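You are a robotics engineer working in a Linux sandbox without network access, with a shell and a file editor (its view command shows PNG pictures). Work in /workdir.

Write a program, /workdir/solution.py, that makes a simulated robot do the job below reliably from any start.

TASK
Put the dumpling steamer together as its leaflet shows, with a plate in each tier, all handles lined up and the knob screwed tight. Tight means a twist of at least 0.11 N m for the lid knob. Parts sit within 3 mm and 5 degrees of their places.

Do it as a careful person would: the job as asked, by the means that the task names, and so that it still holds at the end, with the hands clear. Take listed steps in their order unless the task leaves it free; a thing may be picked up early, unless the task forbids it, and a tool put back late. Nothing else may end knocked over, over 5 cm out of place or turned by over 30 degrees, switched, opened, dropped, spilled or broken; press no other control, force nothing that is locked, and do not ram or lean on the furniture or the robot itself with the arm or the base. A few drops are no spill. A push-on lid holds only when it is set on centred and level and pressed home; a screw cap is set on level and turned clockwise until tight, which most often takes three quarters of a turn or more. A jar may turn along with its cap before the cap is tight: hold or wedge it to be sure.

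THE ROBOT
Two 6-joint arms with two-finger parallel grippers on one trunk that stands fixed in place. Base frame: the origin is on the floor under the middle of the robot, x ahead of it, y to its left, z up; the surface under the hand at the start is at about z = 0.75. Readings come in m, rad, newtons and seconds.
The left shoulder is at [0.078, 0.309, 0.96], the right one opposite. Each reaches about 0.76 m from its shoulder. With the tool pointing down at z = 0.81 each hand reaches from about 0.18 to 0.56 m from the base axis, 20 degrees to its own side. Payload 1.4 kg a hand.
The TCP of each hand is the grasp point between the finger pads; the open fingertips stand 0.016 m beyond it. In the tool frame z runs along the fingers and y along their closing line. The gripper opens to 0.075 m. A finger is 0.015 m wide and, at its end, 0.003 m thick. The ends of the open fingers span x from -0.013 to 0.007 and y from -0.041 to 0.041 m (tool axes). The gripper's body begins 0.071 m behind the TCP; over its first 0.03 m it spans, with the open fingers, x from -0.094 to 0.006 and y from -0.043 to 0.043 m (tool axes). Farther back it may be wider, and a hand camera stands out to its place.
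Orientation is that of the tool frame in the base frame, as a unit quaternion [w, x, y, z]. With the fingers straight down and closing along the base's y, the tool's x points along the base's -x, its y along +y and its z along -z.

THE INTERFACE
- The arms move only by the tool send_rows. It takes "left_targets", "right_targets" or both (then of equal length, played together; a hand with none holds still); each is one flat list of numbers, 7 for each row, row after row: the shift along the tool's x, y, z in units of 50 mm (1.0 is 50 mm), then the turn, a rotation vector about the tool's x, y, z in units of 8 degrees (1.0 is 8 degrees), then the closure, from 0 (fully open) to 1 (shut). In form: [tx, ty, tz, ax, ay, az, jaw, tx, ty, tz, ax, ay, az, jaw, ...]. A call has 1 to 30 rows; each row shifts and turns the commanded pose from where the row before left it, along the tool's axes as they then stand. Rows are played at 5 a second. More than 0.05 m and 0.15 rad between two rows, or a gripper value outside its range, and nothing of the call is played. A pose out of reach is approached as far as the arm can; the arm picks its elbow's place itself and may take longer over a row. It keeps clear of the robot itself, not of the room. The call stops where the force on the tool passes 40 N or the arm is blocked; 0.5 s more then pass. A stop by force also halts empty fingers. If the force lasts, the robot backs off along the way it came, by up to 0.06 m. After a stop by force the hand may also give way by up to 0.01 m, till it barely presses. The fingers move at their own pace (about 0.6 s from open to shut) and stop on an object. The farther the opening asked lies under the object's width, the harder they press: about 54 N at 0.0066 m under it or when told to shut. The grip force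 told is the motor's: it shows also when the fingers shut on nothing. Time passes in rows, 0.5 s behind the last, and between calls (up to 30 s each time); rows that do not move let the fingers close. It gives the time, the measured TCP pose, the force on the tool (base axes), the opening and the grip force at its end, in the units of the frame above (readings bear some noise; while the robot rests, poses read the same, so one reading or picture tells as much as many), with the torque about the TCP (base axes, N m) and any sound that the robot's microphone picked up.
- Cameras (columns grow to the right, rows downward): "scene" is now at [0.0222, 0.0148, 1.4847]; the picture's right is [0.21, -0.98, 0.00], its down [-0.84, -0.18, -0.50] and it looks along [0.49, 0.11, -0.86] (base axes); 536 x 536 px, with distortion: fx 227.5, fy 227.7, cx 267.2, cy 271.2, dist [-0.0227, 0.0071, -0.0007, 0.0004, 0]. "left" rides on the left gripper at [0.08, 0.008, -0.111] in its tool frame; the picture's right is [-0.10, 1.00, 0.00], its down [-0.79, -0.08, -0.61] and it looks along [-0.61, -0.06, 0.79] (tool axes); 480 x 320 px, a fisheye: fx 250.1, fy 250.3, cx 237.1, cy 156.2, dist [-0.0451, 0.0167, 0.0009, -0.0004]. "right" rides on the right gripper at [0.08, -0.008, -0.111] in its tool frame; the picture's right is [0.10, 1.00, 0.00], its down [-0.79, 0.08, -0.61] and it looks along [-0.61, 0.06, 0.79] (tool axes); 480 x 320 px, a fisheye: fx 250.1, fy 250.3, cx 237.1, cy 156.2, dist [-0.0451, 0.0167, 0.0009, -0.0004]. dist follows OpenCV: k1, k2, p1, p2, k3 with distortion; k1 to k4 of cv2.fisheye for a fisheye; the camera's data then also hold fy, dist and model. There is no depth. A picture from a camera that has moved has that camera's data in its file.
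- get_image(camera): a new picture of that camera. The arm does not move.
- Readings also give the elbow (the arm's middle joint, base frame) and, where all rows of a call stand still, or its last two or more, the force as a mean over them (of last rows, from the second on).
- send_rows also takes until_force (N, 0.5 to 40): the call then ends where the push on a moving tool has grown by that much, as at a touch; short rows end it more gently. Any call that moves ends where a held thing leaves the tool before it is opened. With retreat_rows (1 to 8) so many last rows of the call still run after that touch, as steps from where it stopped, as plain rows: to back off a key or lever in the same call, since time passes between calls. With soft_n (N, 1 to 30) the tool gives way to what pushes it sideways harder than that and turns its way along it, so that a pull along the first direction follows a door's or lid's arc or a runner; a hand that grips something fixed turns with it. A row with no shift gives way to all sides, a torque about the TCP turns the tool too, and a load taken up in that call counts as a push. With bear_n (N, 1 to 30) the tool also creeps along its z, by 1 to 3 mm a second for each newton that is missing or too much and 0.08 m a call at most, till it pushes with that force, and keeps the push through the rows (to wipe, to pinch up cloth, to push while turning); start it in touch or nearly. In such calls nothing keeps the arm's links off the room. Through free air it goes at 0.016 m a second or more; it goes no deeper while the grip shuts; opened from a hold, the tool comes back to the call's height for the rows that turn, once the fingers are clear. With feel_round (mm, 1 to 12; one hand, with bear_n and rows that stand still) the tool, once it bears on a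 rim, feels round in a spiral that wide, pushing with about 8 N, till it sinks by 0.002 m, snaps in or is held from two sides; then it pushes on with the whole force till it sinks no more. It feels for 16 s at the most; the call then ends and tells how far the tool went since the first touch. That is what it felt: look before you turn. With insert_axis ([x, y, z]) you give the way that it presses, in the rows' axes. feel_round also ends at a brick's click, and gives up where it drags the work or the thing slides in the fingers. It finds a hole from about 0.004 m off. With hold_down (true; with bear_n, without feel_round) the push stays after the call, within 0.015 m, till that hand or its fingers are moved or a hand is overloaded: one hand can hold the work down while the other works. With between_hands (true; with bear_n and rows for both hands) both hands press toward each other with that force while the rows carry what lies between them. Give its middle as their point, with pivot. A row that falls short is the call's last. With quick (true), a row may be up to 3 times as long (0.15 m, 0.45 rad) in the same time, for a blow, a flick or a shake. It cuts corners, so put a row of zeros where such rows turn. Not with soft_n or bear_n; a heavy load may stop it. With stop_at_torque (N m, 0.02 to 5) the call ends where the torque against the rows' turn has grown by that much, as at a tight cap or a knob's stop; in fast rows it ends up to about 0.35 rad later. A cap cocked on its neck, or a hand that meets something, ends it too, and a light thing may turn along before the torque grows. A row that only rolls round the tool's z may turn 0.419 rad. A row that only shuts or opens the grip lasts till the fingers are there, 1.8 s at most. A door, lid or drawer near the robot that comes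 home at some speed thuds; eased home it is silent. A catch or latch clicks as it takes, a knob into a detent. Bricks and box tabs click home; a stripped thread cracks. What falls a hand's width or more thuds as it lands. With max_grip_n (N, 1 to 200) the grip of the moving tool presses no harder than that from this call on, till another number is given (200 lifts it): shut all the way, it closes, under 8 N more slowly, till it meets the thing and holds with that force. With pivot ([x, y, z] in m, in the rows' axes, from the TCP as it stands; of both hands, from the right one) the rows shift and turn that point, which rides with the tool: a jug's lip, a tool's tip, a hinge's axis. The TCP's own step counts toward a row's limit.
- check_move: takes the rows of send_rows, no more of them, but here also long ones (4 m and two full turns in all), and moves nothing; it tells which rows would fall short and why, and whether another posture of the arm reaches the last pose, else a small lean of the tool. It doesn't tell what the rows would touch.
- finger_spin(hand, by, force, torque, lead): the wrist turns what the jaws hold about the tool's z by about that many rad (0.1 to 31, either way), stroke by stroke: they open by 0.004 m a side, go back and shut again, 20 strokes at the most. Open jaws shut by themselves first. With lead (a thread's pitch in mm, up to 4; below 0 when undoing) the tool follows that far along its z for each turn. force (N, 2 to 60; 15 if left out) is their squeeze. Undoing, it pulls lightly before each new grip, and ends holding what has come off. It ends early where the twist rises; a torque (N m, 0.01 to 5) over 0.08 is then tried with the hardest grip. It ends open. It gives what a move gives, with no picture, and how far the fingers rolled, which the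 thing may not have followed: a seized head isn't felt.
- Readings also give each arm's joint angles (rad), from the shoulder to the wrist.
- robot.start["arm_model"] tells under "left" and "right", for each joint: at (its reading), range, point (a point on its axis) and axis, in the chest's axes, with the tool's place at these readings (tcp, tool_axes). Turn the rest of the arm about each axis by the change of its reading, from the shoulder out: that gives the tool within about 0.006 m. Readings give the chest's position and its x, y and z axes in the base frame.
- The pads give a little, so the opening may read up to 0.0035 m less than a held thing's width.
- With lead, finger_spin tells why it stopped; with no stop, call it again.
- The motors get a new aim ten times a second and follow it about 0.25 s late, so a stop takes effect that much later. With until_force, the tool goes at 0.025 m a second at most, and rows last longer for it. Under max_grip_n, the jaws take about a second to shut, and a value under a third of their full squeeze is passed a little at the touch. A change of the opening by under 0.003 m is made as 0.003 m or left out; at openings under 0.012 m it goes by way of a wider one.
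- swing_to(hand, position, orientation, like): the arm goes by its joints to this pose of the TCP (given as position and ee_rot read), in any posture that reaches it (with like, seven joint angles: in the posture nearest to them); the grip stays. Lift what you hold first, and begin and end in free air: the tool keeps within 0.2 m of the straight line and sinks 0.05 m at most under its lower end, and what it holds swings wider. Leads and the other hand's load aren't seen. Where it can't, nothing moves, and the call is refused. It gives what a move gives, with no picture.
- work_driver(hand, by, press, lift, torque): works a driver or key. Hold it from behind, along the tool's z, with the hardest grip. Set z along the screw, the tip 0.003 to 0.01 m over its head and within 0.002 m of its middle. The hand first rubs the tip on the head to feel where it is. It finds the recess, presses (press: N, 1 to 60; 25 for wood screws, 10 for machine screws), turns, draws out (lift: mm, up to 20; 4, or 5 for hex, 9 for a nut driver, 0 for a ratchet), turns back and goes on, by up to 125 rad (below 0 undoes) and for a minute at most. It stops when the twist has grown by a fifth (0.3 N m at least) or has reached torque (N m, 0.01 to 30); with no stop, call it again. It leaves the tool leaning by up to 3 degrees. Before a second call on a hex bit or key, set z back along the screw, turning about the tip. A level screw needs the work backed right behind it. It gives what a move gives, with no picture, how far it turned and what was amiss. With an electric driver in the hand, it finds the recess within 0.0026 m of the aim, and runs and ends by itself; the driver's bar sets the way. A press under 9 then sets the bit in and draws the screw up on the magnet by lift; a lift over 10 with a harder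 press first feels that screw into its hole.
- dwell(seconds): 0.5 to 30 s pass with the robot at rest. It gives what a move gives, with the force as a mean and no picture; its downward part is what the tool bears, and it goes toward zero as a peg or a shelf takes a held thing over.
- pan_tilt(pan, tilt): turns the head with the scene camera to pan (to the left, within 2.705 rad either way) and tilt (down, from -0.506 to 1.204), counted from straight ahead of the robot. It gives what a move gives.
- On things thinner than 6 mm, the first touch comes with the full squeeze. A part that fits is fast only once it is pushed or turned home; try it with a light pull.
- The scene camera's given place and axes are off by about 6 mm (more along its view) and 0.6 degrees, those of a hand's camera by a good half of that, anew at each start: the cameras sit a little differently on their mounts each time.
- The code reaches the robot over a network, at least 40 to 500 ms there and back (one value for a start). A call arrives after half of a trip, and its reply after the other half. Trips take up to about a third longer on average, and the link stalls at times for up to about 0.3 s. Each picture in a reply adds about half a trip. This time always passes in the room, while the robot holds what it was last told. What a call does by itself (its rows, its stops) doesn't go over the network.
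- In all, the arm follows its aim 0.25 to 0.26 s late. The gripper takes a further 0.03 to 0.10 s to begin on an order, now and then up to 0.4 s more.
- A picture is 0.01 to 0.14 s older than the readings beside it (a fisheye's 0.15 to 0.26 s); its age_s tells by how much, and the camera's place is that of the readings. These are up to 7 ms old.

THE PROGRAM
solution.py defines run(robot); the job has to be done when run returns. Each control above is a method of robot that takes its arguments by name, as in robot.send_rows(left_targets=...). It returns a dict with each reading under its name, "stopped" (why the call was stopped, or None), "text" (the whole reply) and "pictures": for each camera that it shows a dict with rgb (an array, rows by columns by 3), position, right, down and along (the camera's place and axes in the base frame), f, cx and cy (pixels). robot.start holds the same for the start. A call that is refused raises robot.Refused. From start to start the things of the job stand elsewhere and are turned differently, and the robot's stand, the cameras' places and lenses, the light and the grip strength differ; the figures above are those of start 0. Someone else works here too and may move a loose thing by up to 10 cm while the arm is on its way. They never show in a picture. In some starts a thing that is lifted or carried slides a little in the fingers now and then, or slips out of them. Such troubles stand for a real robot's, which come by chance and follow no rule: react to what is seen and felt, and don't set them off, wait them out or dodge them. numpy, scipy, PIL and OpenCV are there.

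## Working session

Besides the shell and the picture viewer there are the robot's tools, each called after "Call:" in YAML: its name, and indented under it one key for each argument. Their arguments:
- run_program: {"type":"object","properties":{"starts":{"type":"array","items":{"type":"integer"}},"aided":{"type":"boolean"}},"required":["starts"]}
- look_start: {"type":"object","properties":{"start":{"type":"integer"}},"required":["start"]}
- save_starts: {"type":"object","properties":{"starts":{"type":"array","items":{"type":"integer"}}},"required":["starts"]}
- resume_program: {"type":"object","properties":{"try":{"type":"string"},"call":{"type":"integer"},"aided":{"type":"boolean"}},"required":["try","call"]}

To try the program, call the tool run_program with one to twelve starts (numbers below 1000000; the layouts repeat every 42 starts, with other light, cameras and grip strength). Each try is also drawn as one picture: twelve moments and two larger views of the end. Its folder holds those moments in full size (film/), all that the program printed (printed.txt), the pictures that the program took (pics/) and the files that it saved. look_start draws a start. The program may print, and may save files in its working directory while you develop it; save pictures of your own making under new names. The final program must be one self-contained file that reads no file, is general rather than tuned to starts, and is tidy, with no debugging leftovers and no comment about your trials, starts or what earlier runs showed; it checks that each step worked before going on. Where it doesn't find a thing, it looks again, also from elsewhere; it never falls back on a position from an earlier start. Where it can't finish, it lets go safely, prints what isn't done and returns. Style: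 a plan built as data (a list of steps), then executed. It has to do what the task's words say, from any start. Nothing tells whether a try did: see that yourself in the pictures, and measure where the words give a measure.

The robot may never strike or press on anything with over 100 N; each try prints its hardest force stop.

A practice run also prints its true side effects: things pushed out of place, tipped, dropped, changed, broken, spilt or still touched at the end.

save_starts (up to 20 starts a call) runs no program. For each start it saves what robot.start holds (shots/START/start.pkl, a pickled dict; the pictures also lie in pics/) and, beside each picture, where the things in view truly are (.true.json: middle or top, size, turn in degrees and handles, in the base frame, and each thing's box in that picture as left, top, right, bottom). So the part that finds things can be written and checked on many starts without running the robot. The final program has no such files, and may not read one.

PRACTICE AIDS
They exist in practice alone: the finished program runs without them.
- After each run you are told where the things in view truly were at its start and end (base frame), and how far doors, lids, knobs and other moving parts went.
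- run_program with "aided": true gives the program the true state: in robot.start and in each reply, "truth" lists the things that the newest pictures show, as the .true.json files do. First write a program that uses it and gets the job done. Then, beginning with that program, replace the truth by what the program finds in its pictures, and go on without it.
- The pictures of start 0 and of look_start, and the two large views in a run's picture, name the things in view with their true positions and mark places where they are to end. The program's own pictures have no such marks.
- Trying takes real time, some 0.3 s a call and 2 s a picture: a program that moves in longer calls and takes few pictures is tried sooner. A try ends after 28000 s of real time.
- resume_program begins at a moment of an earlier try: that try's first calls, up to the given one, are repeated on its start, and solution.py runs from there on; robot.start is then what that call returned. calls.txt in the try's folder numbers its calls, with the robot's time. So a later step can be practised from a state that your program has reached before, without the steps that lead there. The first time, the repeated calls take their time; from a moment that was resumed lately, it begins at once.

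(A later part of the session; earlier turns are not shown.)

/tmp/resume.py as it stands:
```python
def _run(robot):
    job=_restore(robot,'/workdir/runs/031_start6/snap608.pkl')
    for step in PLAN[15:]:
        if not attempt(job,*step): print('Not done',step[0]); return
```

```bash
cd /workdir && cat src/d_scene.py dev/z_debug.py dev/resume.sh dev/sm.sh build.sh; ls dev runs | tr '\n' ' '
```

```text
# ---------------------------------------------------------------- finding the parts in a whole picture

TABLE = .75
BOARD = 8 * MM
CELL = 2.5 * MM
GRID = np.stack(np.meshgrid(np.arange(.05, .86, CELL), np.arange(-.56, .86, CELL), indexing='ij'), -1)
FIXED = np.full(6, 1e-6)


def spread_of(shift, lift, tilt, yaw):
    """How far a part may lie from where it is believed: mm sideways, mm up or down, degrees, degrees."""
    return np.array([shift * MM, shift * MM, lift * MM, tilt * DEG, tilt * DEG, yaw * DEG]) + 1e-6


def from_above(view, image, z):
    """The image as a map of the level plane at height z."""
    return sample(image, view.project(np.dstack([GRID, np.full(GRID.shape[:2], z)])))


def wall_in(view):
    """The y at which the table ends against the wall on its right; a centimetre of shadow lies before the bright wall."""
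    x, y = np.meshgrid(np.arange(.5, .8, .01), np.arange(-.4, -.62, -CELL))
    shade = np.median(np.log(sample(view.grey, view.project(np.dstack([x, y, 0 * x + TABLE]))) + 10), 1)
    return y[8 + np.argmax(np.convolve(shade, np.sign(np.arange(8, -9, -1)), 'valid')), 0] + .01


def darkness(view):
    """How much darker small spots are than their surroundings, from 0 to 1."""
    size = 2 * int(.034 * view.f[0] / (view.T[2, 3] - TABLE)) + 1
    ground = cv2.morphologyEx(view.grey, cv2.MORPH_CLOSE, cv2.getStructuringElement(cv2.MORPH_ELLIPSE, (size, size)))
    return np.clip(((ground - view.grey) / (ground + 5) - .2) / .3, 0, 1) * view.open


def colourless(view):
    """A map of where the view shows nothing coloured: the kit, its boards and the table are all grey."""
    colour = np.log(from_above(view, cv2.GaussianBlur(np.float32(view.rgb), (0, 0), 2), TABLE) + 10)
    colour -= colour.mean(2, keepdims=True)
    shown = from_above(view, view.open, TABLE) > 0
    return np.linalg.norm(colour - np.median(colour[shown], 0), axis=2) < .16


def proposals(view, kind, z, count):
    """Frames at which a part of this kind may stand with its underside at height z, the likeliest first."""
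    shape = SHAPES[kind]

    def at(image, offset):
        return np.roll(image, -np.round(offset[:2] / CELL).astype(int), (0, 1))

    dark = from_above(view, darkness(view), z + (shape.handle_z or .7 * shape.height))
    yaw = np.zeros(dark.shape)
    if kind == 'knob':
        shade = np.log(from_above(view, view.grey, z + .7 * shape.height) + 5)
        inside = np.max([at(shade, d) for d in np.vstack([ring(.009, 0, 8), ring(.004, 0, 4)])], 0)
        score = np.percentile([at(shade, d) for d in ring(.026, 0, 16)], 25, 0) - inside
        score = score * (cv2.blur(dark, (5, 5)) > .3)
    else:
        radius, height = np.array(shape.rings[0][:2]) * MM
        slope = np.dstack(np.gradient(np.log(from_above(view, view.grey, z + height) + 20)))
        slope *= from_above(view, view.open, z + height)[..., None]
        score = 0
        for d in ring(1, 0, 36):
            edge = np.clip((np.abs(slope @ d[:2]) - .7 * np.abs(slope @ [-d[1], d[0]])) / .04, 0, 1)
            edge = cv2.GaussianBlur(edge, (0, 0), 1.3) - .6 * cv2.blur(edge, (15, 15))
            score = score + at(edge, d * radius) / 24
        dark = cv2.GaussianBlur(dark, (0, 0), 1.7)
        if shape.handle_z:
            yaws = np.arange(0, 2 * np.pi, 4 * DEG)
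            pairs = np.array([.65 * at(dark, heading(a) * .086) + .35 * at(dark, heading(a) * -.086) for a in yaws])
            dark, yaw = pairs.max(0) - .7 * pairs.mean(0), yaws[pairs.argmax(0)]
        score = score + .7 * dark
    score = np.float32(score * colourless(view))
    peaks = np.argwhere((score >= cv2.dilate(score, np.ones((15, 15)))) & (score > .1)
                        & (GRID[..., 0] > .13) & (GRID[..., 0] < .78))
    peaks = peaks[np.argsort(-score[tuple(peaks.T)])][:count]
    return [level([*GRID[i, j], z], yaw[i, j]) for i, j in peaks]


def settle(view, parts, sigma, around=()):
    """Fits parts that stand as one to a view whose camera stays as it is. Returns the fit's quality."""
    loose, view.sigma = view.sigma, FIXED
    refine([view], [(parts, sigma)], (3, 2, 1.5, 1, 1), around)
    view.sigma = loose
    return quality(support(view, parts, around).sum(0))


def candidates(view, kind, around=(), z=TABLE + BOARD / 2):
    """(quality, part) for the places where this kind of part may lie, level or leaning; the best first."""
    found = []
    for T in proposals(view, kind, z, 9):
        fits = []
        for lean in [np.zeros(3), *ring(6 * DEG, 0, 4)][:1 if kind == 'pot' else 5]:
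            part = Part(kind, turned(T, lean, Part(kind, T).middle))
            fits.append((settle(view, [part], spread_of(8, 3, 2.5, 8), around) - .03 * lean.any(), part))
            if fits[0][0] < .2:
                break
        found.append(max(fits, key=lambda fit: fit[0]))
    return sorted(found, key=lambda fit: -fit[0])


def fresh(view, kind, known):
    """The candidates on the table that lie beside the known parts."""
    return [fit for fit in candidates(view, kind, known) if all(apart(fit[1].T, part.T) > .11 for part in known if part.kind != 'knob')]


def best_turn(view, part, around):
    """The part's frame, turned about its axis till its handles meet those in the picture."""
    def score(angle):
        found, due = support(view, [Part(part.kind, part.T @ level((0, 0, 0), angle))], around, 1.5)[0, 1]
        return found / (due + 10) - abs(angle) / 4

    return part.T @ level((0, 0, 0), max(np.arange(-30, 31, 1.5) * DEG, key=score))


def best_set(options, wanted, gap=.11):
    """One candidate for each wanted kind, none overlapping another, with the highest quality in all."""
    least = .38
    choices = []
    for kind in sorted(set(wanted)):
        good = [fit for fit in options[kind] if fit[0] > least][:wanted.count(kind) + 3]
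        choices.append([c for n in range(wanted.count(kind) + 1) for c in itertools.combinations(good, n)])
    sets = [()]
    for choice in choices:
        sets = [have + more for have in sets for more in choice
                if all(a is b or apart(a[1].T, b[1].T) > gap for a in have + more for b in more)]
    return [part for _, part in max(sets, key=lambda fits: sum(q - least for q, _ in fits))]


def knob_places(view, around):
    """Black spots of the knob's size that belong to none of the parts around, the likeliest first."""
    taken = [apply(part.T, body.mean(0)) for part in around for body in part.shape.blacks]
    taken = view.project(np.array(taken).reshape(-1, 3))
    knobs = [Part('knob', T) for T in proposals(view, 'knob', TABLE + BOARD / 2, 30) if .185 < T[0, 3] < .72 and -.46 < T[1, 3] < .72]
    least = .02 * view.f[0] / (view.T[2, 3] - TABLE)
    return [knob for knob in knobs if np.all(np.linalg.norm(taken - view.project(knob.middle), axis=1) > least)
            and not hidden(knob.middle[None], view.T[:3, 3], around).any()]


def knob_poses(view, knob, around):
    """(quality, frame) of the knob's best fit for each way that it may rest; the view's camera stays as it is."""
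    camera, fits = view.T, []
    for lean, yaw in [(0, 0), (ON_HEAD, 0)] + list(itertools.product((ON_SIDE, ON_RIM), np.arange(0, 360, 30) * DEG)):
        guess = Part('knob', resting('knob', [*knob.middle[:2], TABLE + BOARD / 2], yaw, [0, lean, 0]))
        fits.append((locate(view, [guess], spread_of(10, 3, .5, 12), around, 10 * DEG), guess.T))
        view.T = camera
    return fits


# ======== development hooks
import sys, pickle, os, time, traceback
np.set_printoptions(precision=1, suppress=True, linewidth=200, floatmode='fixed')
_KIND={'steamer pot':'pot','steamer tier':'tier','steamer lid':'lid','perforated plate':'plate','lid knob':'knob'}
class _D: truth=[]; t=0; n=0; calls=0; pic=0; job=None; f=None; last={}
def note(*a):
    if _D.f is None: _D.f=open('trace.txt','w')
    print(f'{_D.t:6.1f} c{_D.calls}',*a,file=_D.f,flush=True)
def _who(n=2,m=3):
    f=sys._getframe(n); out=[]
    while f and len(out)<m:
        if not f.f_code.co_name.startswith(('_','<')): out.append(f.f_code.co_name)
        f=f.f_back
    return '<'.join(out)
def _true(part):
    c=apply(part.T,UP*part.shape.height/2)
    ts=[t for t in _D.truth if _KIND.get(t['name'])==part.kind]
    return min(ts,key=lambda t:np.linalg.norm(t['centre']-c)) if ts else None
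def _err(part):
    t=_true(part)
    if not t: return ''
    c=apply(part.T,UP*part.shape.height/2)
    return f"{part.kind} err {(c-t['centre'])/MM} yaw {wrap(yaw_of(part.T)-t['yaw']*DEG,np.pi)/DEG if part.shape.handle_z else 0:.1f} tilt {tilt_of(part.T)/DEG:.1f}/{t['tilt']}"
def _rel(a,b):
    ta,tb=_true(a),_true(b)
    if not ta or not tb: return ''
    return f"TRUE {a.kind}-{b.kind} {(np.array(ta['centre'])-tb['centre'])/MM-UP*(a.shape.height-b.shape.height)/2/MM} yaw {wrap((ta['yaw']-tb['yaw'])*DEG,np.pi)/DEG:.0f} tilt {ta['tilt']} EST {(apply(a.T,UP*a.shape.height/2)-UP*a.shape.height/2-b.p)/MM} yaw {wrap(yaw_of(a.T)-yaw_of(b.T),np.pi)/DEG:.1f} tilt {tilt_of(a.T)/DEG:.1f}"
def _draw(view,parts,around=(),sc=2,im=None):
    if im is None:
        im=cv2.resize((255*(view.rgb[...,::-1]/255.)**.8).astype(np.uint8),None,fx=sc,fy=sc,interpolation=cv2.INTER_CUBIC)
    m=cv2.resize(view.open,None,fx=sc,fy=sc,interpolation=cv2.INTER_NEAREST); im[cv2.Canny(m*255,50,100)>0]=(255,128,0)
    for e in edges_of(view,parts,around):
        if not len(e.pixels): continue
        o,b=e.match(.8)
        for q,a,bb in zip(e.pixels,e.along,b):
            q=(q+.5)*sc-.5; cv2.line(im,tuple(((q-a*sc*.6)*16).astype(int)),tuple(((q+a*sc*.6)*16).astype(int)),(0,255,0) if bb>.4 else (0,0,255),1,cv2.LINE_AA,4)
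    return im
def _save(view,im,tag):
    os.makedirs('fits',exist_ok=True)
    im=np.ascontiguousarray(im[::-1,::-1]) if view.fisheye else im.copy()
    cv2.putText(im,f'{_D.pic} {tag}',(5,22),0,.7,(0,255,255),2); cv2.imwrite(f'fits/{_D.pic:03d}.jpg',im,[1,85])
_locate=locate
def locate(view,parts,sigma,around=(),reach=9*DEG,leans=()):
    t0=time.process_time(); rel=inverse(view.T)@parts[-1].T
    case=dict(T=view.T,pivot=view.pivot,vsigma=view.sigma,open=np.packbits(view.open),parts=[(p.kind,p.T) for p in parts],sigma=sigma,around=[(p.kind,p.T) for p in around],reach=reach,leans=leans,pic=_D.pic,who=_who(),truth=_D.truth)
    h=_D.job.hands.get(_D.cam); case.update(read=h.read,mount=h.mount,side=h.side)
    q=_locate(view,parts,sigma,around,reach,leans)
    d,a=gap(rel,inverse(view.T)@parts[-1].T)
    s=support(view,parts,around).sum(0)
    case.update(q=q,T2=view.T,parts2=[p.T for p in parts]); pickle.dump(case,open('cases.pkl','ab'))
    note(f'  pic{_D.pic} {_who()} q {q:.2f} ({s[0,1]:.0f}+{s[1,1]:.0f}) moved {d/MM:.1f} {a/DEG:.1f} {_err(parts[-1]) if "find_load" not in _who() else parts[-1].kind} [{time.process_time()-t0:.1f}s]')
    view._im=_draw(view,parts,around,im=getattr(view,'_im',None)); _save(view,view._im,f'{_who()} {q:.2f}')
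    return q
def _wrap(cls,name,after):
    f=getattr(cls,name)
    def _g(self,*a,**k):
        r=f(self,*a,**k); after(self,r,*a,**k); return r
    setattr(cls,name,_g)
def _after_trust(h,r,view):
    b=h.error_at(h.read); s=f'    bias {b[0]/MM} {b[1]/DEG}'
    if h.load and _D.job.stack: s+=' '+_rel(h.load,_D.job.stack[0] if h.load.kind!='knob' else _D.job.stack[-1])
    note(s)
_wrap(Hand,'trust',_after_trust)
def _after_load(h,r,view):
    g=inverse(h.grip); note(f'    in hand {g[:3,3]/MM} z {g[:3,2]*57.3} w {h.width/MM:.1f}')
_wrap(Hand,'find_load',_after_load)
def _after_move(h,r,way,**k):
    e=(h.read-h.aim)[:3,3]/MM; s=''
    if h.load and _D.job.stack and apart(h.load.T,_D.job.stack[0].T)<.03: s=_rel(h.load,_D.job.stack[0] if h.load.kind!='knob' else _D.job.stack[-1])
    note(f'{h.side} {_who(3,2)} n{len(way)} to {(h.T[:3,3]/MM).round().astype(int)} off {e} {gap(h.read,h.aim)[1]/DEG:.1f} F {np.array(h.reading("contact_force"))} Tz {h.reading("ft_torque")[2]:.2f} {s}')
_wrap(Hand,'move',_after_move)
_wrap(Hand,'set_jaws',lambda h,r,o,*a,**k:note(f'{h.side} jaws {o/MM:.0f} -> {h.width/MM:.1f} {h.reading("grip_force")}'))
_wrap(Hand,'calibrate',lambda h,r:note(f'{h.side} mount {r} {(h.mount-MOUNT[h.side])[:3,3]/MM}'))
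def _after_survey(j,r,*a):
    note('SURVEY stack',len(j.stack),_err(j.stack[0]) if j.stack else '')
    if not j.stack or len(j.stack)==1 or j.failures:
        for p in j.loose: note('   ',(p.p/MM).round().astype(int),_err(p) or p.kind)
    pickle.dump(dict(calls=_D.calls,pic=_D.pic,T=j.scene.T,stack=[(p.kind,p.T) for p in j.stack],loose=[(p.kind,p.T) for p in j.loose],on_table=j.on_table,truth=_D.truth,head_bias=j.head_bias,hands={s:(h.mount,h.errors) for s,h in j.hands.items()}),open('surveys.pkl','ab'))
    _save(j.scene,_draw(j.scene,j.stack+j.loose),'survey')
_wrap(Job,'survey',_after_survey)
def _after_plan(j,w):
    T=w.part.T@w.grip; G=w.goal@w.grip
    note(f'PLAN {w.part.kind} {w.side} final {w.final} cost {w.cost:.1f} from {(w.part.p/MM).round()} to {(w.goal[:3,3]/MM).round()} tilt {np.arccos(-T[2,2])/DEG:.0f} yaw {np.arctan2(-T[0,1],T[1,1])/DEG:.0f} -> {np.arctan2(-G[0,1],G[1,1])/DEG:.0f}')
_pick=Job.pick
def _pick2(self,w): _after_plan(self,w); return _pick(self,w)
Job.pick=_pick2
_poses=knob_poses
def knob_poses(view,knob,around):
    global locate
    l=locate; locate=_locate; r=_poses(view,knob,around); locate=l
    b=max(r,key=lambda f:f[0]); note(f'  pic{_D.pic} POSES',' '.join(f'{q*100:.0f}' for q,_ in r),_err(Part('knob',b[1])))
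    T=view.T; p=Part('knob',b[1]); _locate(view,[p],spread_of(1,1,.5,2),around,10*DEG); _save(view,_draw(view,[p]),'poses'); view.T=T
    return r
_wrap(Job,'misfit',lambda j,r,p:note(f'    misfit {_who(3,2)} {r[0]/MM:.1f} {r[1]/MM:.1f} {r[2]/DEG:.1f} {_rel(p,j.handled[-1])}'))
_wrap(Job,'__init__',lambda j,r,*a:setattr(_D,'job',j))
def _stack_truth(j):
    ts=[t for t in _D.truth if t['name'] in _KIND]; pot=[t for t in ts if 'pot' in t['name']] 
    if not pot: return ''
    pot=pot[0]; c=np.array(pot['centre'])
    on=sorted([t for t in ts if np.linalg.norm((t['centre']-c)[:2])<.02 and t is not pot and 'plate' not in t['name']],key=lambda t:t['foot_top_z'][0])
    return ' '.join(f"{_KIND[t['name']][0]}({(t['centre'][0]-c[0])*1e3:.0f},{(t['centre'][1]-c[1])*1e3:.0f};{wrap(t['yaw']-pot['yaw'],180):.0f})" for t in on)+f" pot {pot['centre'][:2]} {pot['yaw']}"
def _after_read(j,view,*a):
    pot=j.stack[0]
    note('    STACK est',' '.join(f"{p.kind[0]}({(p.p-pot.p)[0]/MM:.1f},{(p.p-pot.p)[1]/MM:.1f};{j.twist_of(p,pot)/DEG:.1f})" for p in j.handled[1:]),'TRUE',_stack_truth(j))
    _save(view,_draw(view,j.handled),'read_stack')
_wrap(Job,'read_stack',_after_read)
def _knob_truth():
    k=[t for t in _D.truth if t['name']=='lid knob']; l=[t for t in _D.truth if t['name']=='steamer lid']
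    return f"TRUE knob z {(k[0]['centre'][2]-l[0]['centre'][2])*1e3+10:.0f} rel yaw {(k[0]['yaw']-l[0]['yaw'])%360:.0f} lid {l[0]['centre']} yaw {l[0]['yaw']} tilt {l[0]['tilt']}" if k and l else ''
_wrap(Job,'read_knob',lambda j,r,*a:note(f'KNOB {r/MM:.1f} screwed {j.screwed/DEG:.0f}',_knob_truth()))
_wrap(Job,'stroke',lambda j,r,*a:note(f'STROKE {r[0]/DEG:.0f} {r[1]}'))
_wrap(Job,'plan_stroke',lambda j,g:note('STROKEPLAN',len(g),np.arccos(-g[0,2,2])/DEG,np.arctan2(-g[[0,-1],0,1],g[[0,-1],1,1])/DEG))
_attempt=attempt
def attempt(job,name,*a):
    note('STEP',name); r=_attempt(job,name,*a); note('DONE' if r else 'FAILED',name)
    _snap(job); return r
def _snap(job):
    import copy
    st=dict(calls=_D.calls,wall=Room.wall,job={k:v for k,v in job.__dict__.items() if k not in('robot','hands','scene','stack','loose','ghosts')},ghosts=[(p.kind,p.T) for p in job.ghosts],stack=[(p.kind,p.T) for p in job.stack],loose=[(p.kind,p.T) for p in job.loose],
        scene=(_D.scene_pic,job.scene.T),hands={s:{k:v for k,v in h.__dict__.items() if k not in('robot','load')} for s,h in job.hands.items()})
    pickle.dump(st,open(f'snap{_D.calls}.pkl','wb'))
def _restore(robot,path):
    st=pickle.load(open(path,'rb')); job=Job(robot); job.__dict__.update(st['job'])
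    job.stack=[Part(*x) for x in st['stack']]; job.loose=[Part(*x) for x in st['loose']]; job.ghosts=[Part(*x) for x in st.get('ghosts',[])]
    _D.scene_pic=st['scene'][0]; job.scene=View(st['scene'][0]); job.scene.T=st['scene'][1]
    for s,h in job.hands.items(): h.__dict__.update(st['hands'][s])
    _D.calls=st['calls']; Room.wall=st.get('wall',Room.wall); return job
_init=Trouble.__init__
def _trouble(self,*a): note('TROUBLE',*a,_who()); _init(self,*a)
Trouble.__init__=_trouble
class _Robot:
    def __init__(s,r): s.r=r; s.start=r.start; s.Refused=r.Refused; _D.truth=r.start.get('truth',[])
    def __getattr__(s,name):
        def _call(**k):
            rep=getattr(s.r,name)(**k); _D.calls+=1; _D.t=rep.get('time_s',_D.t); _D.truth=rep.get('truth',_D.truth)
            extra=[l for l in rep['text'].split('\n') if not l.startswith(('left_','right_','chest','head','time','left joints','right joints','taken'))]
            if extra: note('  TEXT',[e[:200] for e in extra])
            pickle.dump((name,k,{a:b for a,b in rep.items() if a not in('pictures','text')},_who(2,4)),open('calls.pkl','ab'))
            for c,p in rep.get('pictures',{}).items():
                _D.pic+=1; _D.cam=c; _D.scene_pic=p if c=='scene' else getattr(_D,'scene_pic',None); pickle.dump((_D.pic,c,p),open('pics.pkl','ab'))
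            return rep
        return _call
_run=run
def run(robot):
    try: _run(_Robot(robot))
    except Exception: note(traceback.format_exc()); print(traceback.format_exc()[-600:])
    print('time',_D.t,'calls',_D.calls,'pics',_D.pic,'cpu',round(time.process_time()))
def _all_truth(j):
    ts=[t for t in _D.truth if t['name'] in _KIND]; pot=[t for t in ts if 'pot' in t['name']]
    if not pot: return ''
    c=np.array(pot[0]['centre']); on=sorted([t for t in ts if np.linalg.norm((t['centre']-c)[:2])<.02 and t is not pot[0]],key=lambda t:t['foot_top_z'][0])
    return ' '.join(f"{_KIND[t['name']][0]}({(t['centre'][0]-c[0])*1e3:.0f},{(t['centre'][1]-c[1])*1e3:.0f})" for t in on)+f" pot {pot[0]['centre'][:2]}"
_centre=Job.centre
def _centre2(j,hand,*x):
    a=_all_truth(j); r=_centre(j,hand,*x); note('CENTRE',a,'->',_all_truth(j),'|',_stack_truth(j)); return r
_wrap(Hand,'creep',lambda h,r,p:note('  CREEP',p[:2]/MM,h.T[:2,3]/MM,_all_truth(_D.job)))
Job.centre=_centre2
#!/bin/bash
# usage: resume.sh RUN SNAP first_step_index [extra.py]  -> builds a dev solution that goes on from a snapshot
cd /workdir
cat > /tmp/resume.py <<EOT
def _run(robot):
    job=_restore(robot,'/workdir/runs/$1/snap$2.pkl')
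    for step in PLAN[$3:]:
        if not attempt(job,*step): print('Not done',step[0]); return
EOT
shift; shift; shift
./build.sh dev /tmp/resume.py "$@"
#!/bin/bash
# short summary of runs
for r in "$@"; do for d in /workdir/runs/${r}*; do echo "== $(basename $d)"; grep "${G:-TROUBLE\|FAILED\|Error\|line [0-9]}" $d/trace.txt | grep -v 'torque grew' | cut -c1-${W:-190}; done; done
#!/bin/bash
# usage: build.sh [dev [extra files]]
cd /workdir; cat src/[a-z]_*.py > solution.py
if [ "$1" = dev ]; then shift; cat dev/z_debug.py "$@" >> solution.py; fi
python -c "import ast;ast.parse(open('/workdir/solution.py').read())" && python -m pyflakes solution.py 2>/dev/null | head; wc -l solution.py
dev: bias.py bias2.py crop.py e1.py e2.py e3.py e4.py e4b.py e5.py e6.py e7.py e8.py e9.py ed.py end.py fm.py kin.py kin0.py lib0.py lib1.py mkset.py mont.py resume.sh sm.sh tune.py vis0.py vt.py x1.py x2.py x3.py x4.py x5.py x6.py x7.py z_debug.py  runs: 003_start0 004_start0 005_start0 006_start0 007_start0 008_start0 009_start0 010_start0 011_start0 012_start1 012_start13 012_start15 012_start20 012_start21 012_start23 012_start27 012_start28 012_start34 012_start36 012_start37 012_start6 013_start0 013_start1 013_start13 013_start6 014_start0 014_start6 015_start6 015_start9 016_start0 016_start1 016_start13 016_start15 016_start20 016_start6 017_start0 017_start13 017_start20 018_start0 019_start0 020_start0 021_start0 022_start0 023_start0 024_start13 025_start20 025_start21 025_start23 025_start34 026_start20 026_start21 026_start23 026_start34 027_start20 027_start21 027_start23 027_start34 028_start20 028_start21 028_start23 028_start34 029_start21 030_start21 031_start16 031_start24 031_start6 031_start9 032_start6 033_start15 033_start16 033_start24 033_start36 
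```

```bash
cd /workdir && cat dev/x7.py && cat dev/vt.py | head -60 && cat src/c_vision.py
```

```text
exec(open('/workdir/dev/vt.py').read())
exec(''.join(open(f).read() for f in sorted(glob.glob('/workdir/src/*.py'))))
import time
for n in map(int,sys.argv[1:]):
    class R: start=pickle.load(open(f'/workdir/shots/{n}/start.pkl','rb'))
    j=Job(R); tr=json.load(open(f'/workdir/shots/{n}/pics/000_scene.true.json')); tr=tr['things'] if isinstance(tr,dict) else tr
    parts=true_parts(tr); j.stack=[p for p in parts if p.kind=='pot']; j.loose=[p for p in parts if p.kind!='pot']
    y=j.stack[0].p[1]; Room.wall=-.443 if y>.135 else -.493 if y>.08 else -.543
    j.on_table=[apply(p.T,ring(.06,0,8))[:,:2] for p in parts if p.kind!='knob']; j.scene=View(R.start['pictures']['scene'])
    for s,h in j.hands.items():
        h.readings[s+'_position']=PARK[s][:3,3]; h.readings[s+'_ee_rot']=np.roll(Rotation.from_matrix(PARK[s][:3,:3]).as_quat(),1)
    out=f'{n} wall {Room.wall}:'; t=time.time()
    for kind in KIT[1:-1]:
        ps=[p for p in j.loose if p.kind==kind]
        if not ps: out+=f' {kind}?'; j.stack.append(Part(kind,j.place_for(kind))); continue
        for _ in range(3):
            try: w=j.plan_transfer(ps)
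            except Trouble as e: out+=f' {kind} NONE'; w=Transfer('x',ps[0],None,j.place_for(kind),True,0)
            else:
                h=j.hands[w.side]; h.readings[w.side+'_gripper_width']=OPENING[kind]
                ok=j.free_way(h,back_off(w.part.T@w.grip,.055))
                out+=f" {kind[0]}{w.side[0].upper()}{w.cost:.1f}{'' if ok else '!NOWAY'}{'' if w.final else '>'}"
            w.part.T=w.goal; ps=[w.part]
            if w.final: break
        j.loose.remove(w.part); j.stack.append(w.part)
    print(out,f'{time.time()-t:.0f}s',flush=True)
import sys,pickle,glob,json
for f in sorted(glob.glob('/workdir/src/[a-eg]_*.py')): exec(open(f).read())
np.set_printoptions(precision=2, suppress=True, linewidth=200)
KIND={'steamer pot':'pot','steamer tier':'tier','steamer lid':'lid','perforated plate':'plate','lid knob':'knob'}
def true_parts(things):
    out=[]
    for t in things:
        if t['name'] in KIND:
            k=KIND[t['name']]; p=Part(k,level(np.array(t['centre'])-UP*SHAPES[k].height/2,t['yaw']*DEG)); p.tilt=t['tilt']; out.append(p)
    return out
def pics(run):
    L=pickle.load(open(sorted(glob.glob(f'/workdir/runs/{run}*'))[0]+'/log.pkl','rb')); out=[]; last={}
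    for t,r in L:
        last={**last,**r}
        for c,p in r.get('pictures',{}).items(): out.append((t,c,p,last))
    return out
def draw(view,parts,around=(),sc=3,box=None,spread=.8):
    im=cv2.resize((255*(view.rgb[...,::-1]/255.)**.8).astype(np.uint8),None,fx=sc,fy=sc,interpolation=cv2.INTER_CUBIC)
    m=cv2.resize(view.open,None,fx=sc,fy=sc,interpolation=cv2.INTER_NEAREST); im[cv2.Canny(m*255,50,100)>0]=(255,128,0)
    for e in edges_of(view,parts,around):
        o,b=e.match(spread)
        for q,a,bb in zip(e.pixels,e.along,b):
            q=(q+.5)*sc-.5; cv2.line(im,tuple(((q-a*sc*.6)*16).astype(int)),tuple(((q+a*sc*.6)*16).astype(int)),(0,255,0) if bb>.4 else (0,0,255),1,cv2.LINE_AA,4)
    return np.ascontiguousarray(im[::-1,::-1]) if view.fisheye else im
def mont(ims,cols,name='/tmp/a.png'):
    ims=list(ims)
    while len(ims)%cols: ims.append(ims[0]*0)
    cv2.imwrite(name,np.vstack([np.hstack(ims[i:i+cols]) for i in range(0,len(ims),cols)]))
def quat_R(q): return Rotation.from_quat([q[1],q[2],q[3],q[0]]).as_matrix()
def toolT(r,h): return frame(r[h+'_position'],quat_R(r[h+'_ee_rot']))
MOUNT={'right':frame([.0804,-.0079,-.1106],rot([-0.53357,-0.48381,1.41545]))}
_F=np.diag([1.,-1,1,1]); MOUNT['left']=_F@MOUNT['right']@np.diag([-1.,1,1,1])
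def calib(pic,h,spreads=(10,8,6,4,3,2,1.5,1,1)):
    v=View(pic); v.T=MOUNT[h].copy(); v.sigma=np.array([4*MM]*3+[.4*DEG]*3); f=Part('fingers',np.eye(4))
    refine([v],[([f],np.full(6,1e-6))],spreads); s=support(v,[f])[0,1]
    return v,f,s[0]/s[1]
def hand_view(pic,T,w,mount):
    v=View(pic); v.T=T@mount; v.blank_all(T,(*finger_pieces(w),BODY,RACK),2); v.pivot=apply(inverse(mount),WRIST); v.sigma=np.array([5*MM]*3+[3*DEG]*3); v.mount=mount; return v
def load_set(kind):
    out=[]
    for p,T,w,m,Tv,k,Tp,ar,q in pickle.load(open('/tmp/set.pkl','rb')):
        if k==kind:
            v=hand_view(p,T,w,m); v.T=Tv; out.append((v,Part(k,Tp),[Part(*x) for x in ar]))
    return out
def load_all(f):
    out=[]
    with open(f,'rb') as h:
        while True:
            try: out.append(pickle.load(h))
            except EOFError: return out
def joint_log(run,side):
    C=load_all(f'/workdir/runs/{run}/calls.pkl'); st=pickle.load(open('/workdir/shots/%s/start.pkl'%(int(run.split('start')[1])%42),'rb'))
    cmd=toolT(st,side); out=[]
    for name,k,rep,who in C:
        if side+'_targets' in k:
            rows=np.reshape(k[side+'_targets'],(-1,7))
            for r in rows: cmd=cmd@frame(r[:3]*.05,rot(r[3:6]*8*DEG))
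            T=toolT(rep,side)
            if rep['stopped']: cmd=T
            out.append((joints(side,cmd),joints(side,T),np.delete(rep[side+'_joint angles'],2),cmd,T,who,rep))


# ---------------------------------------------------------------- pictures

class View:
    """One picture and its camera; T is the camera's frame and is corrected by fitting."""

    def __init__(self, picture):
        u, _, v = np.linalg.svd(np.array([picture[k] for k in ('right', 'down', 'along')], float).T)
        self.T = frame(picture['position'], u @ v)
        self.f = np.array([picture['f'], picture['fy']])
        self.c = np.array([picture['cx'], picture['cy']])
        self.k = picture['dist']
        self.fisheye = picture['model'] == 'fisheye'
        self.rgb = picture['rgb']
        self.grey = cv2.GaussianBlur(self.rgb.astype(np.float32).mean(2), (0, 0), .6)
        self.bright = cv2.GaussianBlur(self.grey, (0, 0), 2) + .25 * np.median(self.grey)
        self.slope = np.dstack([cv2.Scharr(self.grey, -1, 1, 0), cv2.Scharr(self.grey, -1, 0, 1)]) / 32
        self.noise = np.percentile(np.abs(self.slope), 40) * 1.6
        self.open = np.zeros(self.grey.shape, np.uint8)
        self.open[3:-3, 3:-3] = 1
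        if self.fisheye:
            rows, columns = np.indices(self.grey.shape)
            self.open[np.hypot(columns - self.c[0], rows - self.c[1]) > 252] = 0
        self.pivot = np.zeros(3)
        self.sigma = np.array([6 * MM] * 3 + [.6 * DEG] * 3)

    def lens(self, X):
        """Pixels of points given in the camera's frame."""
        k = self.k
        if self.fisheye:
            r = np.hypot(X[..., 0], X[..., 1]) + 1e-12
            t = np.arctan2(r, X[..., 2])
            t2 = t * t
            return X[..., :2] * (t * (1 + t2 * (k[0] + t2 * (k[1] + t2 * (k[2] + t2 * k[3])))) / r)[..., None] * self.f + self.c
        depth = np.maximum(X[..., 2], .01)
        x, y = X[..., 0] / depth, X[..., 1] / depth
        r2 = x * x + y * y
        g = 1 + r2 * (k[0] + r2 * (k[1] + r2 * k[4]))
        return np.stack([x * g + 2 * k[2] * x * y + k[3] * (r2 + 2 * x * x),
                         y * g + k[2] * (r2 + 2 * y * y) + 2 * k[3] * x * y], -1) * self.f + self.c

    def project(self, points):
        return self.lens((points - self.T[:3, 3]) @ self.T[:3, :3])

    def shows(self, pixels):
        return sample(self.open, pixels, cv2.INTER_NEAREST) > 0

    def blank(self, points, margin):
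        """Leaves out the part of the picture that a convex body covers."""
        border = Outline(points, self.T[:3, 3])
        pixels = self.project(np.vstack([border.loop, border.samples(60)[0]]))
        hull = cv2.convexHull(np.clip(pixels, -2000, 2000).round().astype(np.int32))
        cv2.fillConvexPoly(self.open, hull, 0)
        cv2.polylines(self.open, [hull], True, 0, 2 * margin)

    def blank_all(self, T, bodies, margin):
        for points in bodies:
            self.blank(apply(T, points), margin)
        self.__dict__.pop('edge_maps', None)

    @cached_property
    def edge_maps(self):
        """Softened edge strength for 16 directions of the normal; first of steel edges, then of black ones."""
        maps = []
        for black in (False, True):
            for k in range(16 if black else 8):
                c, s, _ = heading(k * np.pi / 8)
                across = self.slope @ np.float32([c, s])
                edge = self.strength(across if black else np.abs(across), self.slope @ np.float32([-s, c]), self.bright, black)
                edge = cv2.dilate(np.float32(edge * self.open), np.ones((3, 3)))
                maps.append((cv2.GaussianBlur(edge, (0, 0), 1.5) - .7 * cv2.blur(edge, (25, 25))) * self.open)
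        return np.array(maps[:8] + maps)

    def strength(self, across, along, bright, black):
        contrast = (across - .7 * np.abs(along) - self.noise) / (bright + 1)
        return np.clip(np.where(black, (contrast - .02) / .07, contrast / .03), 0, 1)


def sample(image, pixels, how=cv2.INTER_LINEAR):
    """The image's values at pixels of any array shape."""
    flat = np.asarray(pixels, np.float32).reshape(-1, 2)
    n = len(flat)
    grid = np.zeros((n // 1024 + 1, 1024, 2), np.float32)
    grid.reshape(-1, 2)[:n] = flat
    values = cv2.remap(image, grid, None, how).reshape(-1, *image.shape[2:])[:n]
    return values.reshape(pixels.shape[:-1] + image.shape[2:])


class Outline:
    """The silhouette of a convex body, seen from a point."""

    def __init__(self, points, eye):
        self.eye, self.middle = eye, points.mean(0)
        w = unit(self.middle - eye)
        u = unit(np.cross(w, [.6, .64, .48]))
        self.axes = np.array([u, np.cross(w, u), w])
        flat = self.flatten(points)
        order = cv2.convexHull((flat * 1e3).astype(np.float32), returnPoints=False)[:, 0]
        self.loop, self.flat = points[np.r_[order, order[0]]], flat[np.r_[order, order[0]]]

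    def flatten(self, points):
        X = (points - self.eye) @ self.axes.T
        return X[:, :2] / np.maximum(X[:, 2:], 1e-3)

    def covers(self, points, margin):
        sides = unit(np.diff(self.flat, axis=0))
        normals = np.stack([sides[:, 1], -sides[:, 0]], -1)
        return (self.flatten(points) @ normals.T - (self.flat[:-1] * normals).sum(1)).max(1) < margin

    def hides(self, points, margin):
        return self.covers(points, margin) & ((points - self.middle) @ self.axes[2] > 0)

    def samples(self, n):
        """Evenly spaced points and the steps between them, such that the outside lies on the left."""
        way = np.r_[0, np.cumsum(np.linalg.norm(np.diff(self.flat, axis=0), axis=1))]
        at = (np.arange(n)[:, None] + [0, -.2, .2]) % n * way[-1] / n
        X = np.stack([np.interp(at, way, self.loop[:, i]) for i in range(3)], -1)
        return X[:, 0], (X[:, 2] - X[:, 1]) * 2.5


class Sight:
    """One part as seen from one point, in the part's own frame."""

    def __init__(self, part, eye):
        self.part, self.into = part, inverse(part.T)
        self.eye = apply(self.into, eye)
        self.blacks = [Outline(b, self.eye) for b in part.shape.blacks]
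        self.steels = [Outline(b, self.eye) for b in part.shape.steels]

    def hides(self, points, margin, but=None):
        eye, rays = self.eye, points - self.eye
        end = 1 - 3 * MM / np.linalg.norm(rays, axis=1)
        hidden = np.zeros(len(points), bool)
        a, b = (rays[:, :2] ** 2).sum(1) + 1e-12, rays[:, :2] @ eye[:2]
        for r, low, high in np.array(self.part.shape.walls) * MM:
            square = b * b - a * (eye[:2] @ eye[:2] - r * r)
            for sign in (-1, 1):
                t = (sign * np.sqrt(np.abs(square)) - b) / a
                z = eye[2] + t * rays[:, 2]
                hidden |= (square > 0) & (t > 0) & (t < end) & (z > low) & (z < high)
        for inner, outer, z in np.array(self.part.shape.discs) * MM:
            t = (z - eye[2]) / (rays[:, 2] + 1e-12)
            r = np.linalg.norm(eye[:2] + t[:, None] * rays[:, :2], axis=1)
            hidden |= (t > 0) & (t < end) & (r > inner) & (r < outer)
        for body in self.blacks:
            if body is not but:
                hidden |= body.hides(points, margin) if but is None else body.covers(points, margin)
        for body in self.steels:
            hidden |= body.hides(points, 0) if but is None else body.covers(points, margin)
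        return hidden

    def edges(self, margin):
        """Rows of point (3), step to the next point (3), weight, black or not and group; in the room's frame."""
        shape, out = self.part.shape, []

        def add(points, steps, weight, body=None):
            rows = np.c_[points, steps, np.tile([weight, body is not None, len(out)], (len(points), 1))]
            out.append(rows[~self.hides(points, margin, body)])

        for r, z, bead, weight in shape.rings:
            points = ring(r, z) * MM
            steps, rays = np.cross(UP, points) * 2 * np.pi / len(points), points - self.eye
            aside = unit(np.cross(steps, rays)) * np.maximum(bead * MM, .6 * margin * np.linalg.norm(rays, axis=1))[:, None]
            for side in ((1, -1) if bead else (0,)):
                add(points + side * aside, steps, weight)
        for body in self.blacks:
            add(*body.samples(32), 1.5, body)
        for chain in shape.lines:
            for start, step in zip(chain, np.diff(chain, axis=0)):
                n = int(np.linalg.norm(step) / (3 * MM)) + 1
                add(start + (np.arange(n)[:, None] + .5) * step / n, np.tile(step / n, (n, 1)), 1.5, chain)
        for r, low, high in np.array(shape.walls[:1]) * MM:
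            away = np.linalg.norm(self.eye[:2])
            if away > 1.1 * r and high - low > 20 * MM:
                heights = np.arange(low + 3 * MM, high - 2 * MM, 5 * MM)
                for sign in (-1, 1):
                    side = heading(np.arctan2(self.eye[1], self.eye[0]) + sign * np.arccos(shape.radius / away))
                    add(side * shape.radius + heights[:, None] * UP, np.tile(UP * 5 * MM, (len(heights), 1)), .7)
        rows = np.vstack(out)
        rows[:, :3], rows[:, 3:6] = apply(self.part.T, rows[:, :3]), rows[:, 3:6] @ self.part.T[:3, :3].T
        return rows


class Edges:
    """The edges of one part that a view should show."""

    def __init__(self, view, sight, others, masked=True):
        margin = 1.5 / view.f[0]
        rows = sight.edges(margin)
        for other in others:
            if other is not sight and len(rows):
                rows = rows[~other.hides(apply(other.into, rows[:, :3]), margin)]
        pixels = view.project(rows[:, :3])
        if masked:
            keep = view.shows(pixels)
            rows, pixels = rows[keep], pixels[keep]
        steps = (view.project(rows[:, :3] + rows[:, 3:6] * .1) - pixels) * 10
        self.view, self.points, self.pixels, self.along = view, rows[:, :3], pixels, unit(steps)
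        self.normal = np.stack([self.along[:, 1], -self.along[:, 0]], -1)
        self.length = np.linalg.norm(steps, axis=1)
        self.weight = rows[:, 6] * np.minimum(self.length / 4, 1)
        self.black, self.group = rows[:, 7] > 0, rows[:, 8]

    def match(self, spread):
        """For each point: how far the picture's edge lies along its normal, and how sure that is (0 to 1)."""
        view = self.view
        offsets = np.arange(-2.5 * spread - .5, 2.5 * spread + .6, .5)
        line = self.pixels[:, None] + self.normal[:, None] * offsets[:, None]
        reach = self.along[:, None] * np.minimum(self.length * .35, 2.5)[:, None, None]
        slope = sum(sample(view.slope, line + s * reach) for s in (-1, 0, 1)) / 3
        across = (slope * self.normal[:, None]).sum(-1)
        across = np.where(self.black[:, None], across, np.abs(across))
        strength = view.strength(across, (slope * self.along[:, None]).sum(-1), sample(view.bright, line), self.black[:, None])
        before, here, after = across[:, :-2], across[:, 1:-1], across[:, 2:]
        peak = (here > before) & (here >= after) & view.shows(line[:, 1:-1])
        where = offsets[1:-1] + peak * .25 * (before - after) / np.minimum(before - 2 * here + after, -1e-6)
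        belief = peak * strength[:, 1:-1] * np.exp(-.5 * (where / spread) ** 2)
        pull = belief ** 2
        return (pull * where).sum(1) / (pull.sum(1) + 1e-9), belief.max(1, initial=0)

    def sensitivity(self):
        """Pixels along the normal for each metre that a point moves."""
        moved = self.view.project(self.points[:, None] + np.eye(3) * 1e-5)
        return ((moved - self.pixels[:, None]) * self.normal[:, None]).sum(-1) * 1e5


def hidden(points, eye, parts):
    """Which points these parts hide from an eye."""
    sights = [Sight(part, eye) for part in parts]
    return np.any([sight.hides(apply(sight.into, points), 0) for sight in sights] + [np.zeros(len(points))], 0)


def edges_of(view, parts, around=(), masked=True):
    sights = [Sight(part, view.T[:3, 3]) for part in [*parts, *around]]
    return [Edges(view, sight, sights, masked) for sight in sights[:len(parts)]]


def refine(views, groups, spreads, around=(), priors=None):
    """Corrects cameras and parts together, so that the models' edges meet those in the pictures.

    groups: (parts, sigma) for each set of parts that moves as one; sigma tells how far it may lie from
    where it is believed: three shifts and three turns in the room's axes. priors: the believed frames,
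    if they are not the present ones. Returns the covariance of all corrections."""
    parts = [part for members, _ in groups for part in members]
    owner = [len(views) + g for g, (members, _) in enumerate(groups) for _ in members]
    bodies = [[view] for view in views] + [members for members, _ in groups]
    pivots = [view.pivot for view in views] + [np.zeros(3)] * len(groups)
    priors = priors or [members[0].T for members in bodies]
    firmness = 1 / np.concatenate([view.sigma for view in views] + [sigma for _, sigma in groups]) ** 2
    for spread in spreads:
        centres = [apply(members[0].T, pivot) for members, pivot in zip(bodies, pivots)]
        strayed = np.concatenate([np.r_[centre - apply(prior, pivot), rotvec(members[0].T[:3, :3] @ prior[:3, :3].T)]
                                  for members, centre, prior, pivot in zip(bodies, centres, priors, pivots)])
        H, g = np.diag(firmness), -firmness * strayed
        for v, view in enumerate(views):
            for edges, b in zip(edges_of(view, parts, around), owner):
                offset, belief = edges.match(spread)
                G = edges.sensitivity()
                J = np.zeros((len(G), len(g)))
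                for body, sign in ((v, -1), (b, 1)):
                    J[:, 6 * body:6 * body + 6] = sign * np.c_[G, np.cross(edges.points - centres[body], G)]
                weight = edges.weight * belief / (spread * spread + 1)
                H += J.T @ (J * weight[:, None])
                g += J.T @ (offset * weight)
        for members, centre, step in zip(bodies, centres, np.linalg.solve(H, g).reshape(-1, 6)):
            for member in members:
                member.T = shifted(turned(member.T, step[3:], centre), step[:3])
    return np.linalg.inv(H)


def support(view, parts, around=(), spread=.8):
    """For each part: the weight of its edges that the picture confirms and that it should show; steel, black."""
    out = []
    for edges in edges_of(view, parts, around):
        found = edges.match(spread)[1] * edges.weight
        out.append([[found[which].sum(), edges.weight[which].sum()] for which in (~edges.black, edges.black)])
    return np.array(out)


def search(view, parts, around, reach, count):
    """The best few frames of the camera for these parts, among all that are turned by up to `reach`."""
    found = edges_of(view, parts, around, masked=False)
    points, normal, black, weight = (np.concatenate([getattr(e, name) for e in found])
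                                     for name in ('points', 'normal', 'black', 'weight'))
    layer = np.round(np.arctan2(normal[:, 1], normal[:, 0]) * 8 / np.pi).astype(int) % 16 + 16 * black
    eye, gaze = view.T[:3, 3], unit(points.mean(0) - view.T[:3, 3])
    side = unit(np.cross(gaze, view.T[:3, 1]))
    steps = np.arange(-reach, reach + 1e-9, 3 / view.f[0])
    turns = rot((steps[:, None, None] * side + steps[:, None] * np.cross(gaze, side)).reshape(-1, 3)) @ view.T[:3, :3]
    nearer = np.array([-8, 0, 8]) * MM
    scores = []
    for shift in nearer:
        pixels = view.lens((points - eye - gaze * shift) @ turns).round().astype(int)
        columns, rows = np.clip(pixels, 0, np.array(view.grey.shape[::-1]) - 1).transpose(2, 0, 1)
        scores.append(view.edge_maps[layer, rows, columns] @ weight)
    best, depth = np.max(scores, 0), np.argmax(scores, 0)
    grid = np.float32(best.reshape(len(steps), -1))
    peaks = np.flatnonzero(grid >= cv2.dilate(grid, np.ones((3, 3))))
    return [frame(eye + gaze * nearer[depth[i]], turns[i]) for i in peaks[np.argsort(-best[peaks])][:count]]


def quality(found):
    """From the sums of `support`: the share of a part's edges that were seen; black edges must not be missing."""
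    (steel, steel_due), (black, black_due) = found
    return (steel + black - .5 * (black_due - black)) / (steel_due + black_due + 8)


def locate(view, parts, sigma, around=(), reach=9 * DEG, leans=()):
    """Finds parts that stand as one in a view and corrects them and the camera. Returns the fit's quality.

    It starts from what is believed, from the best turns of the camera within reach, and from these leans of the parts."""
    bodies = [view, *parts]
    before = [body.T for body in bodies]

    def fit(frames, spreads=(4, 3, 2, 1.5, 1.2, 1)):
        for body, T in zip(bodies, frames):
            body.T = T
        refine([view], [(parts, sigma)], spreads, around, before[:2])
        return quality(support(view, parts, around).sum(0)), [body.T for body in bodies]

    starts = [view.T] + (search(view, parts, around, reach, 4) if reach else [])
    fits = sorted((fit([start] + before[1:]) for start in starts), key=lambda found: -found[0])
    for (_, (camera, *frames)), lean in itertools.product(fits[:2], leans):
        middle = Part(parts[0].kind, frames[0]).middle
        fits.append(fit([camera] + [turned(T, lean, middle) for T in frames]))
    return fit(max(fits, key=lambda found: found[0])[1], (1.5, 1, 1))[0]
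```

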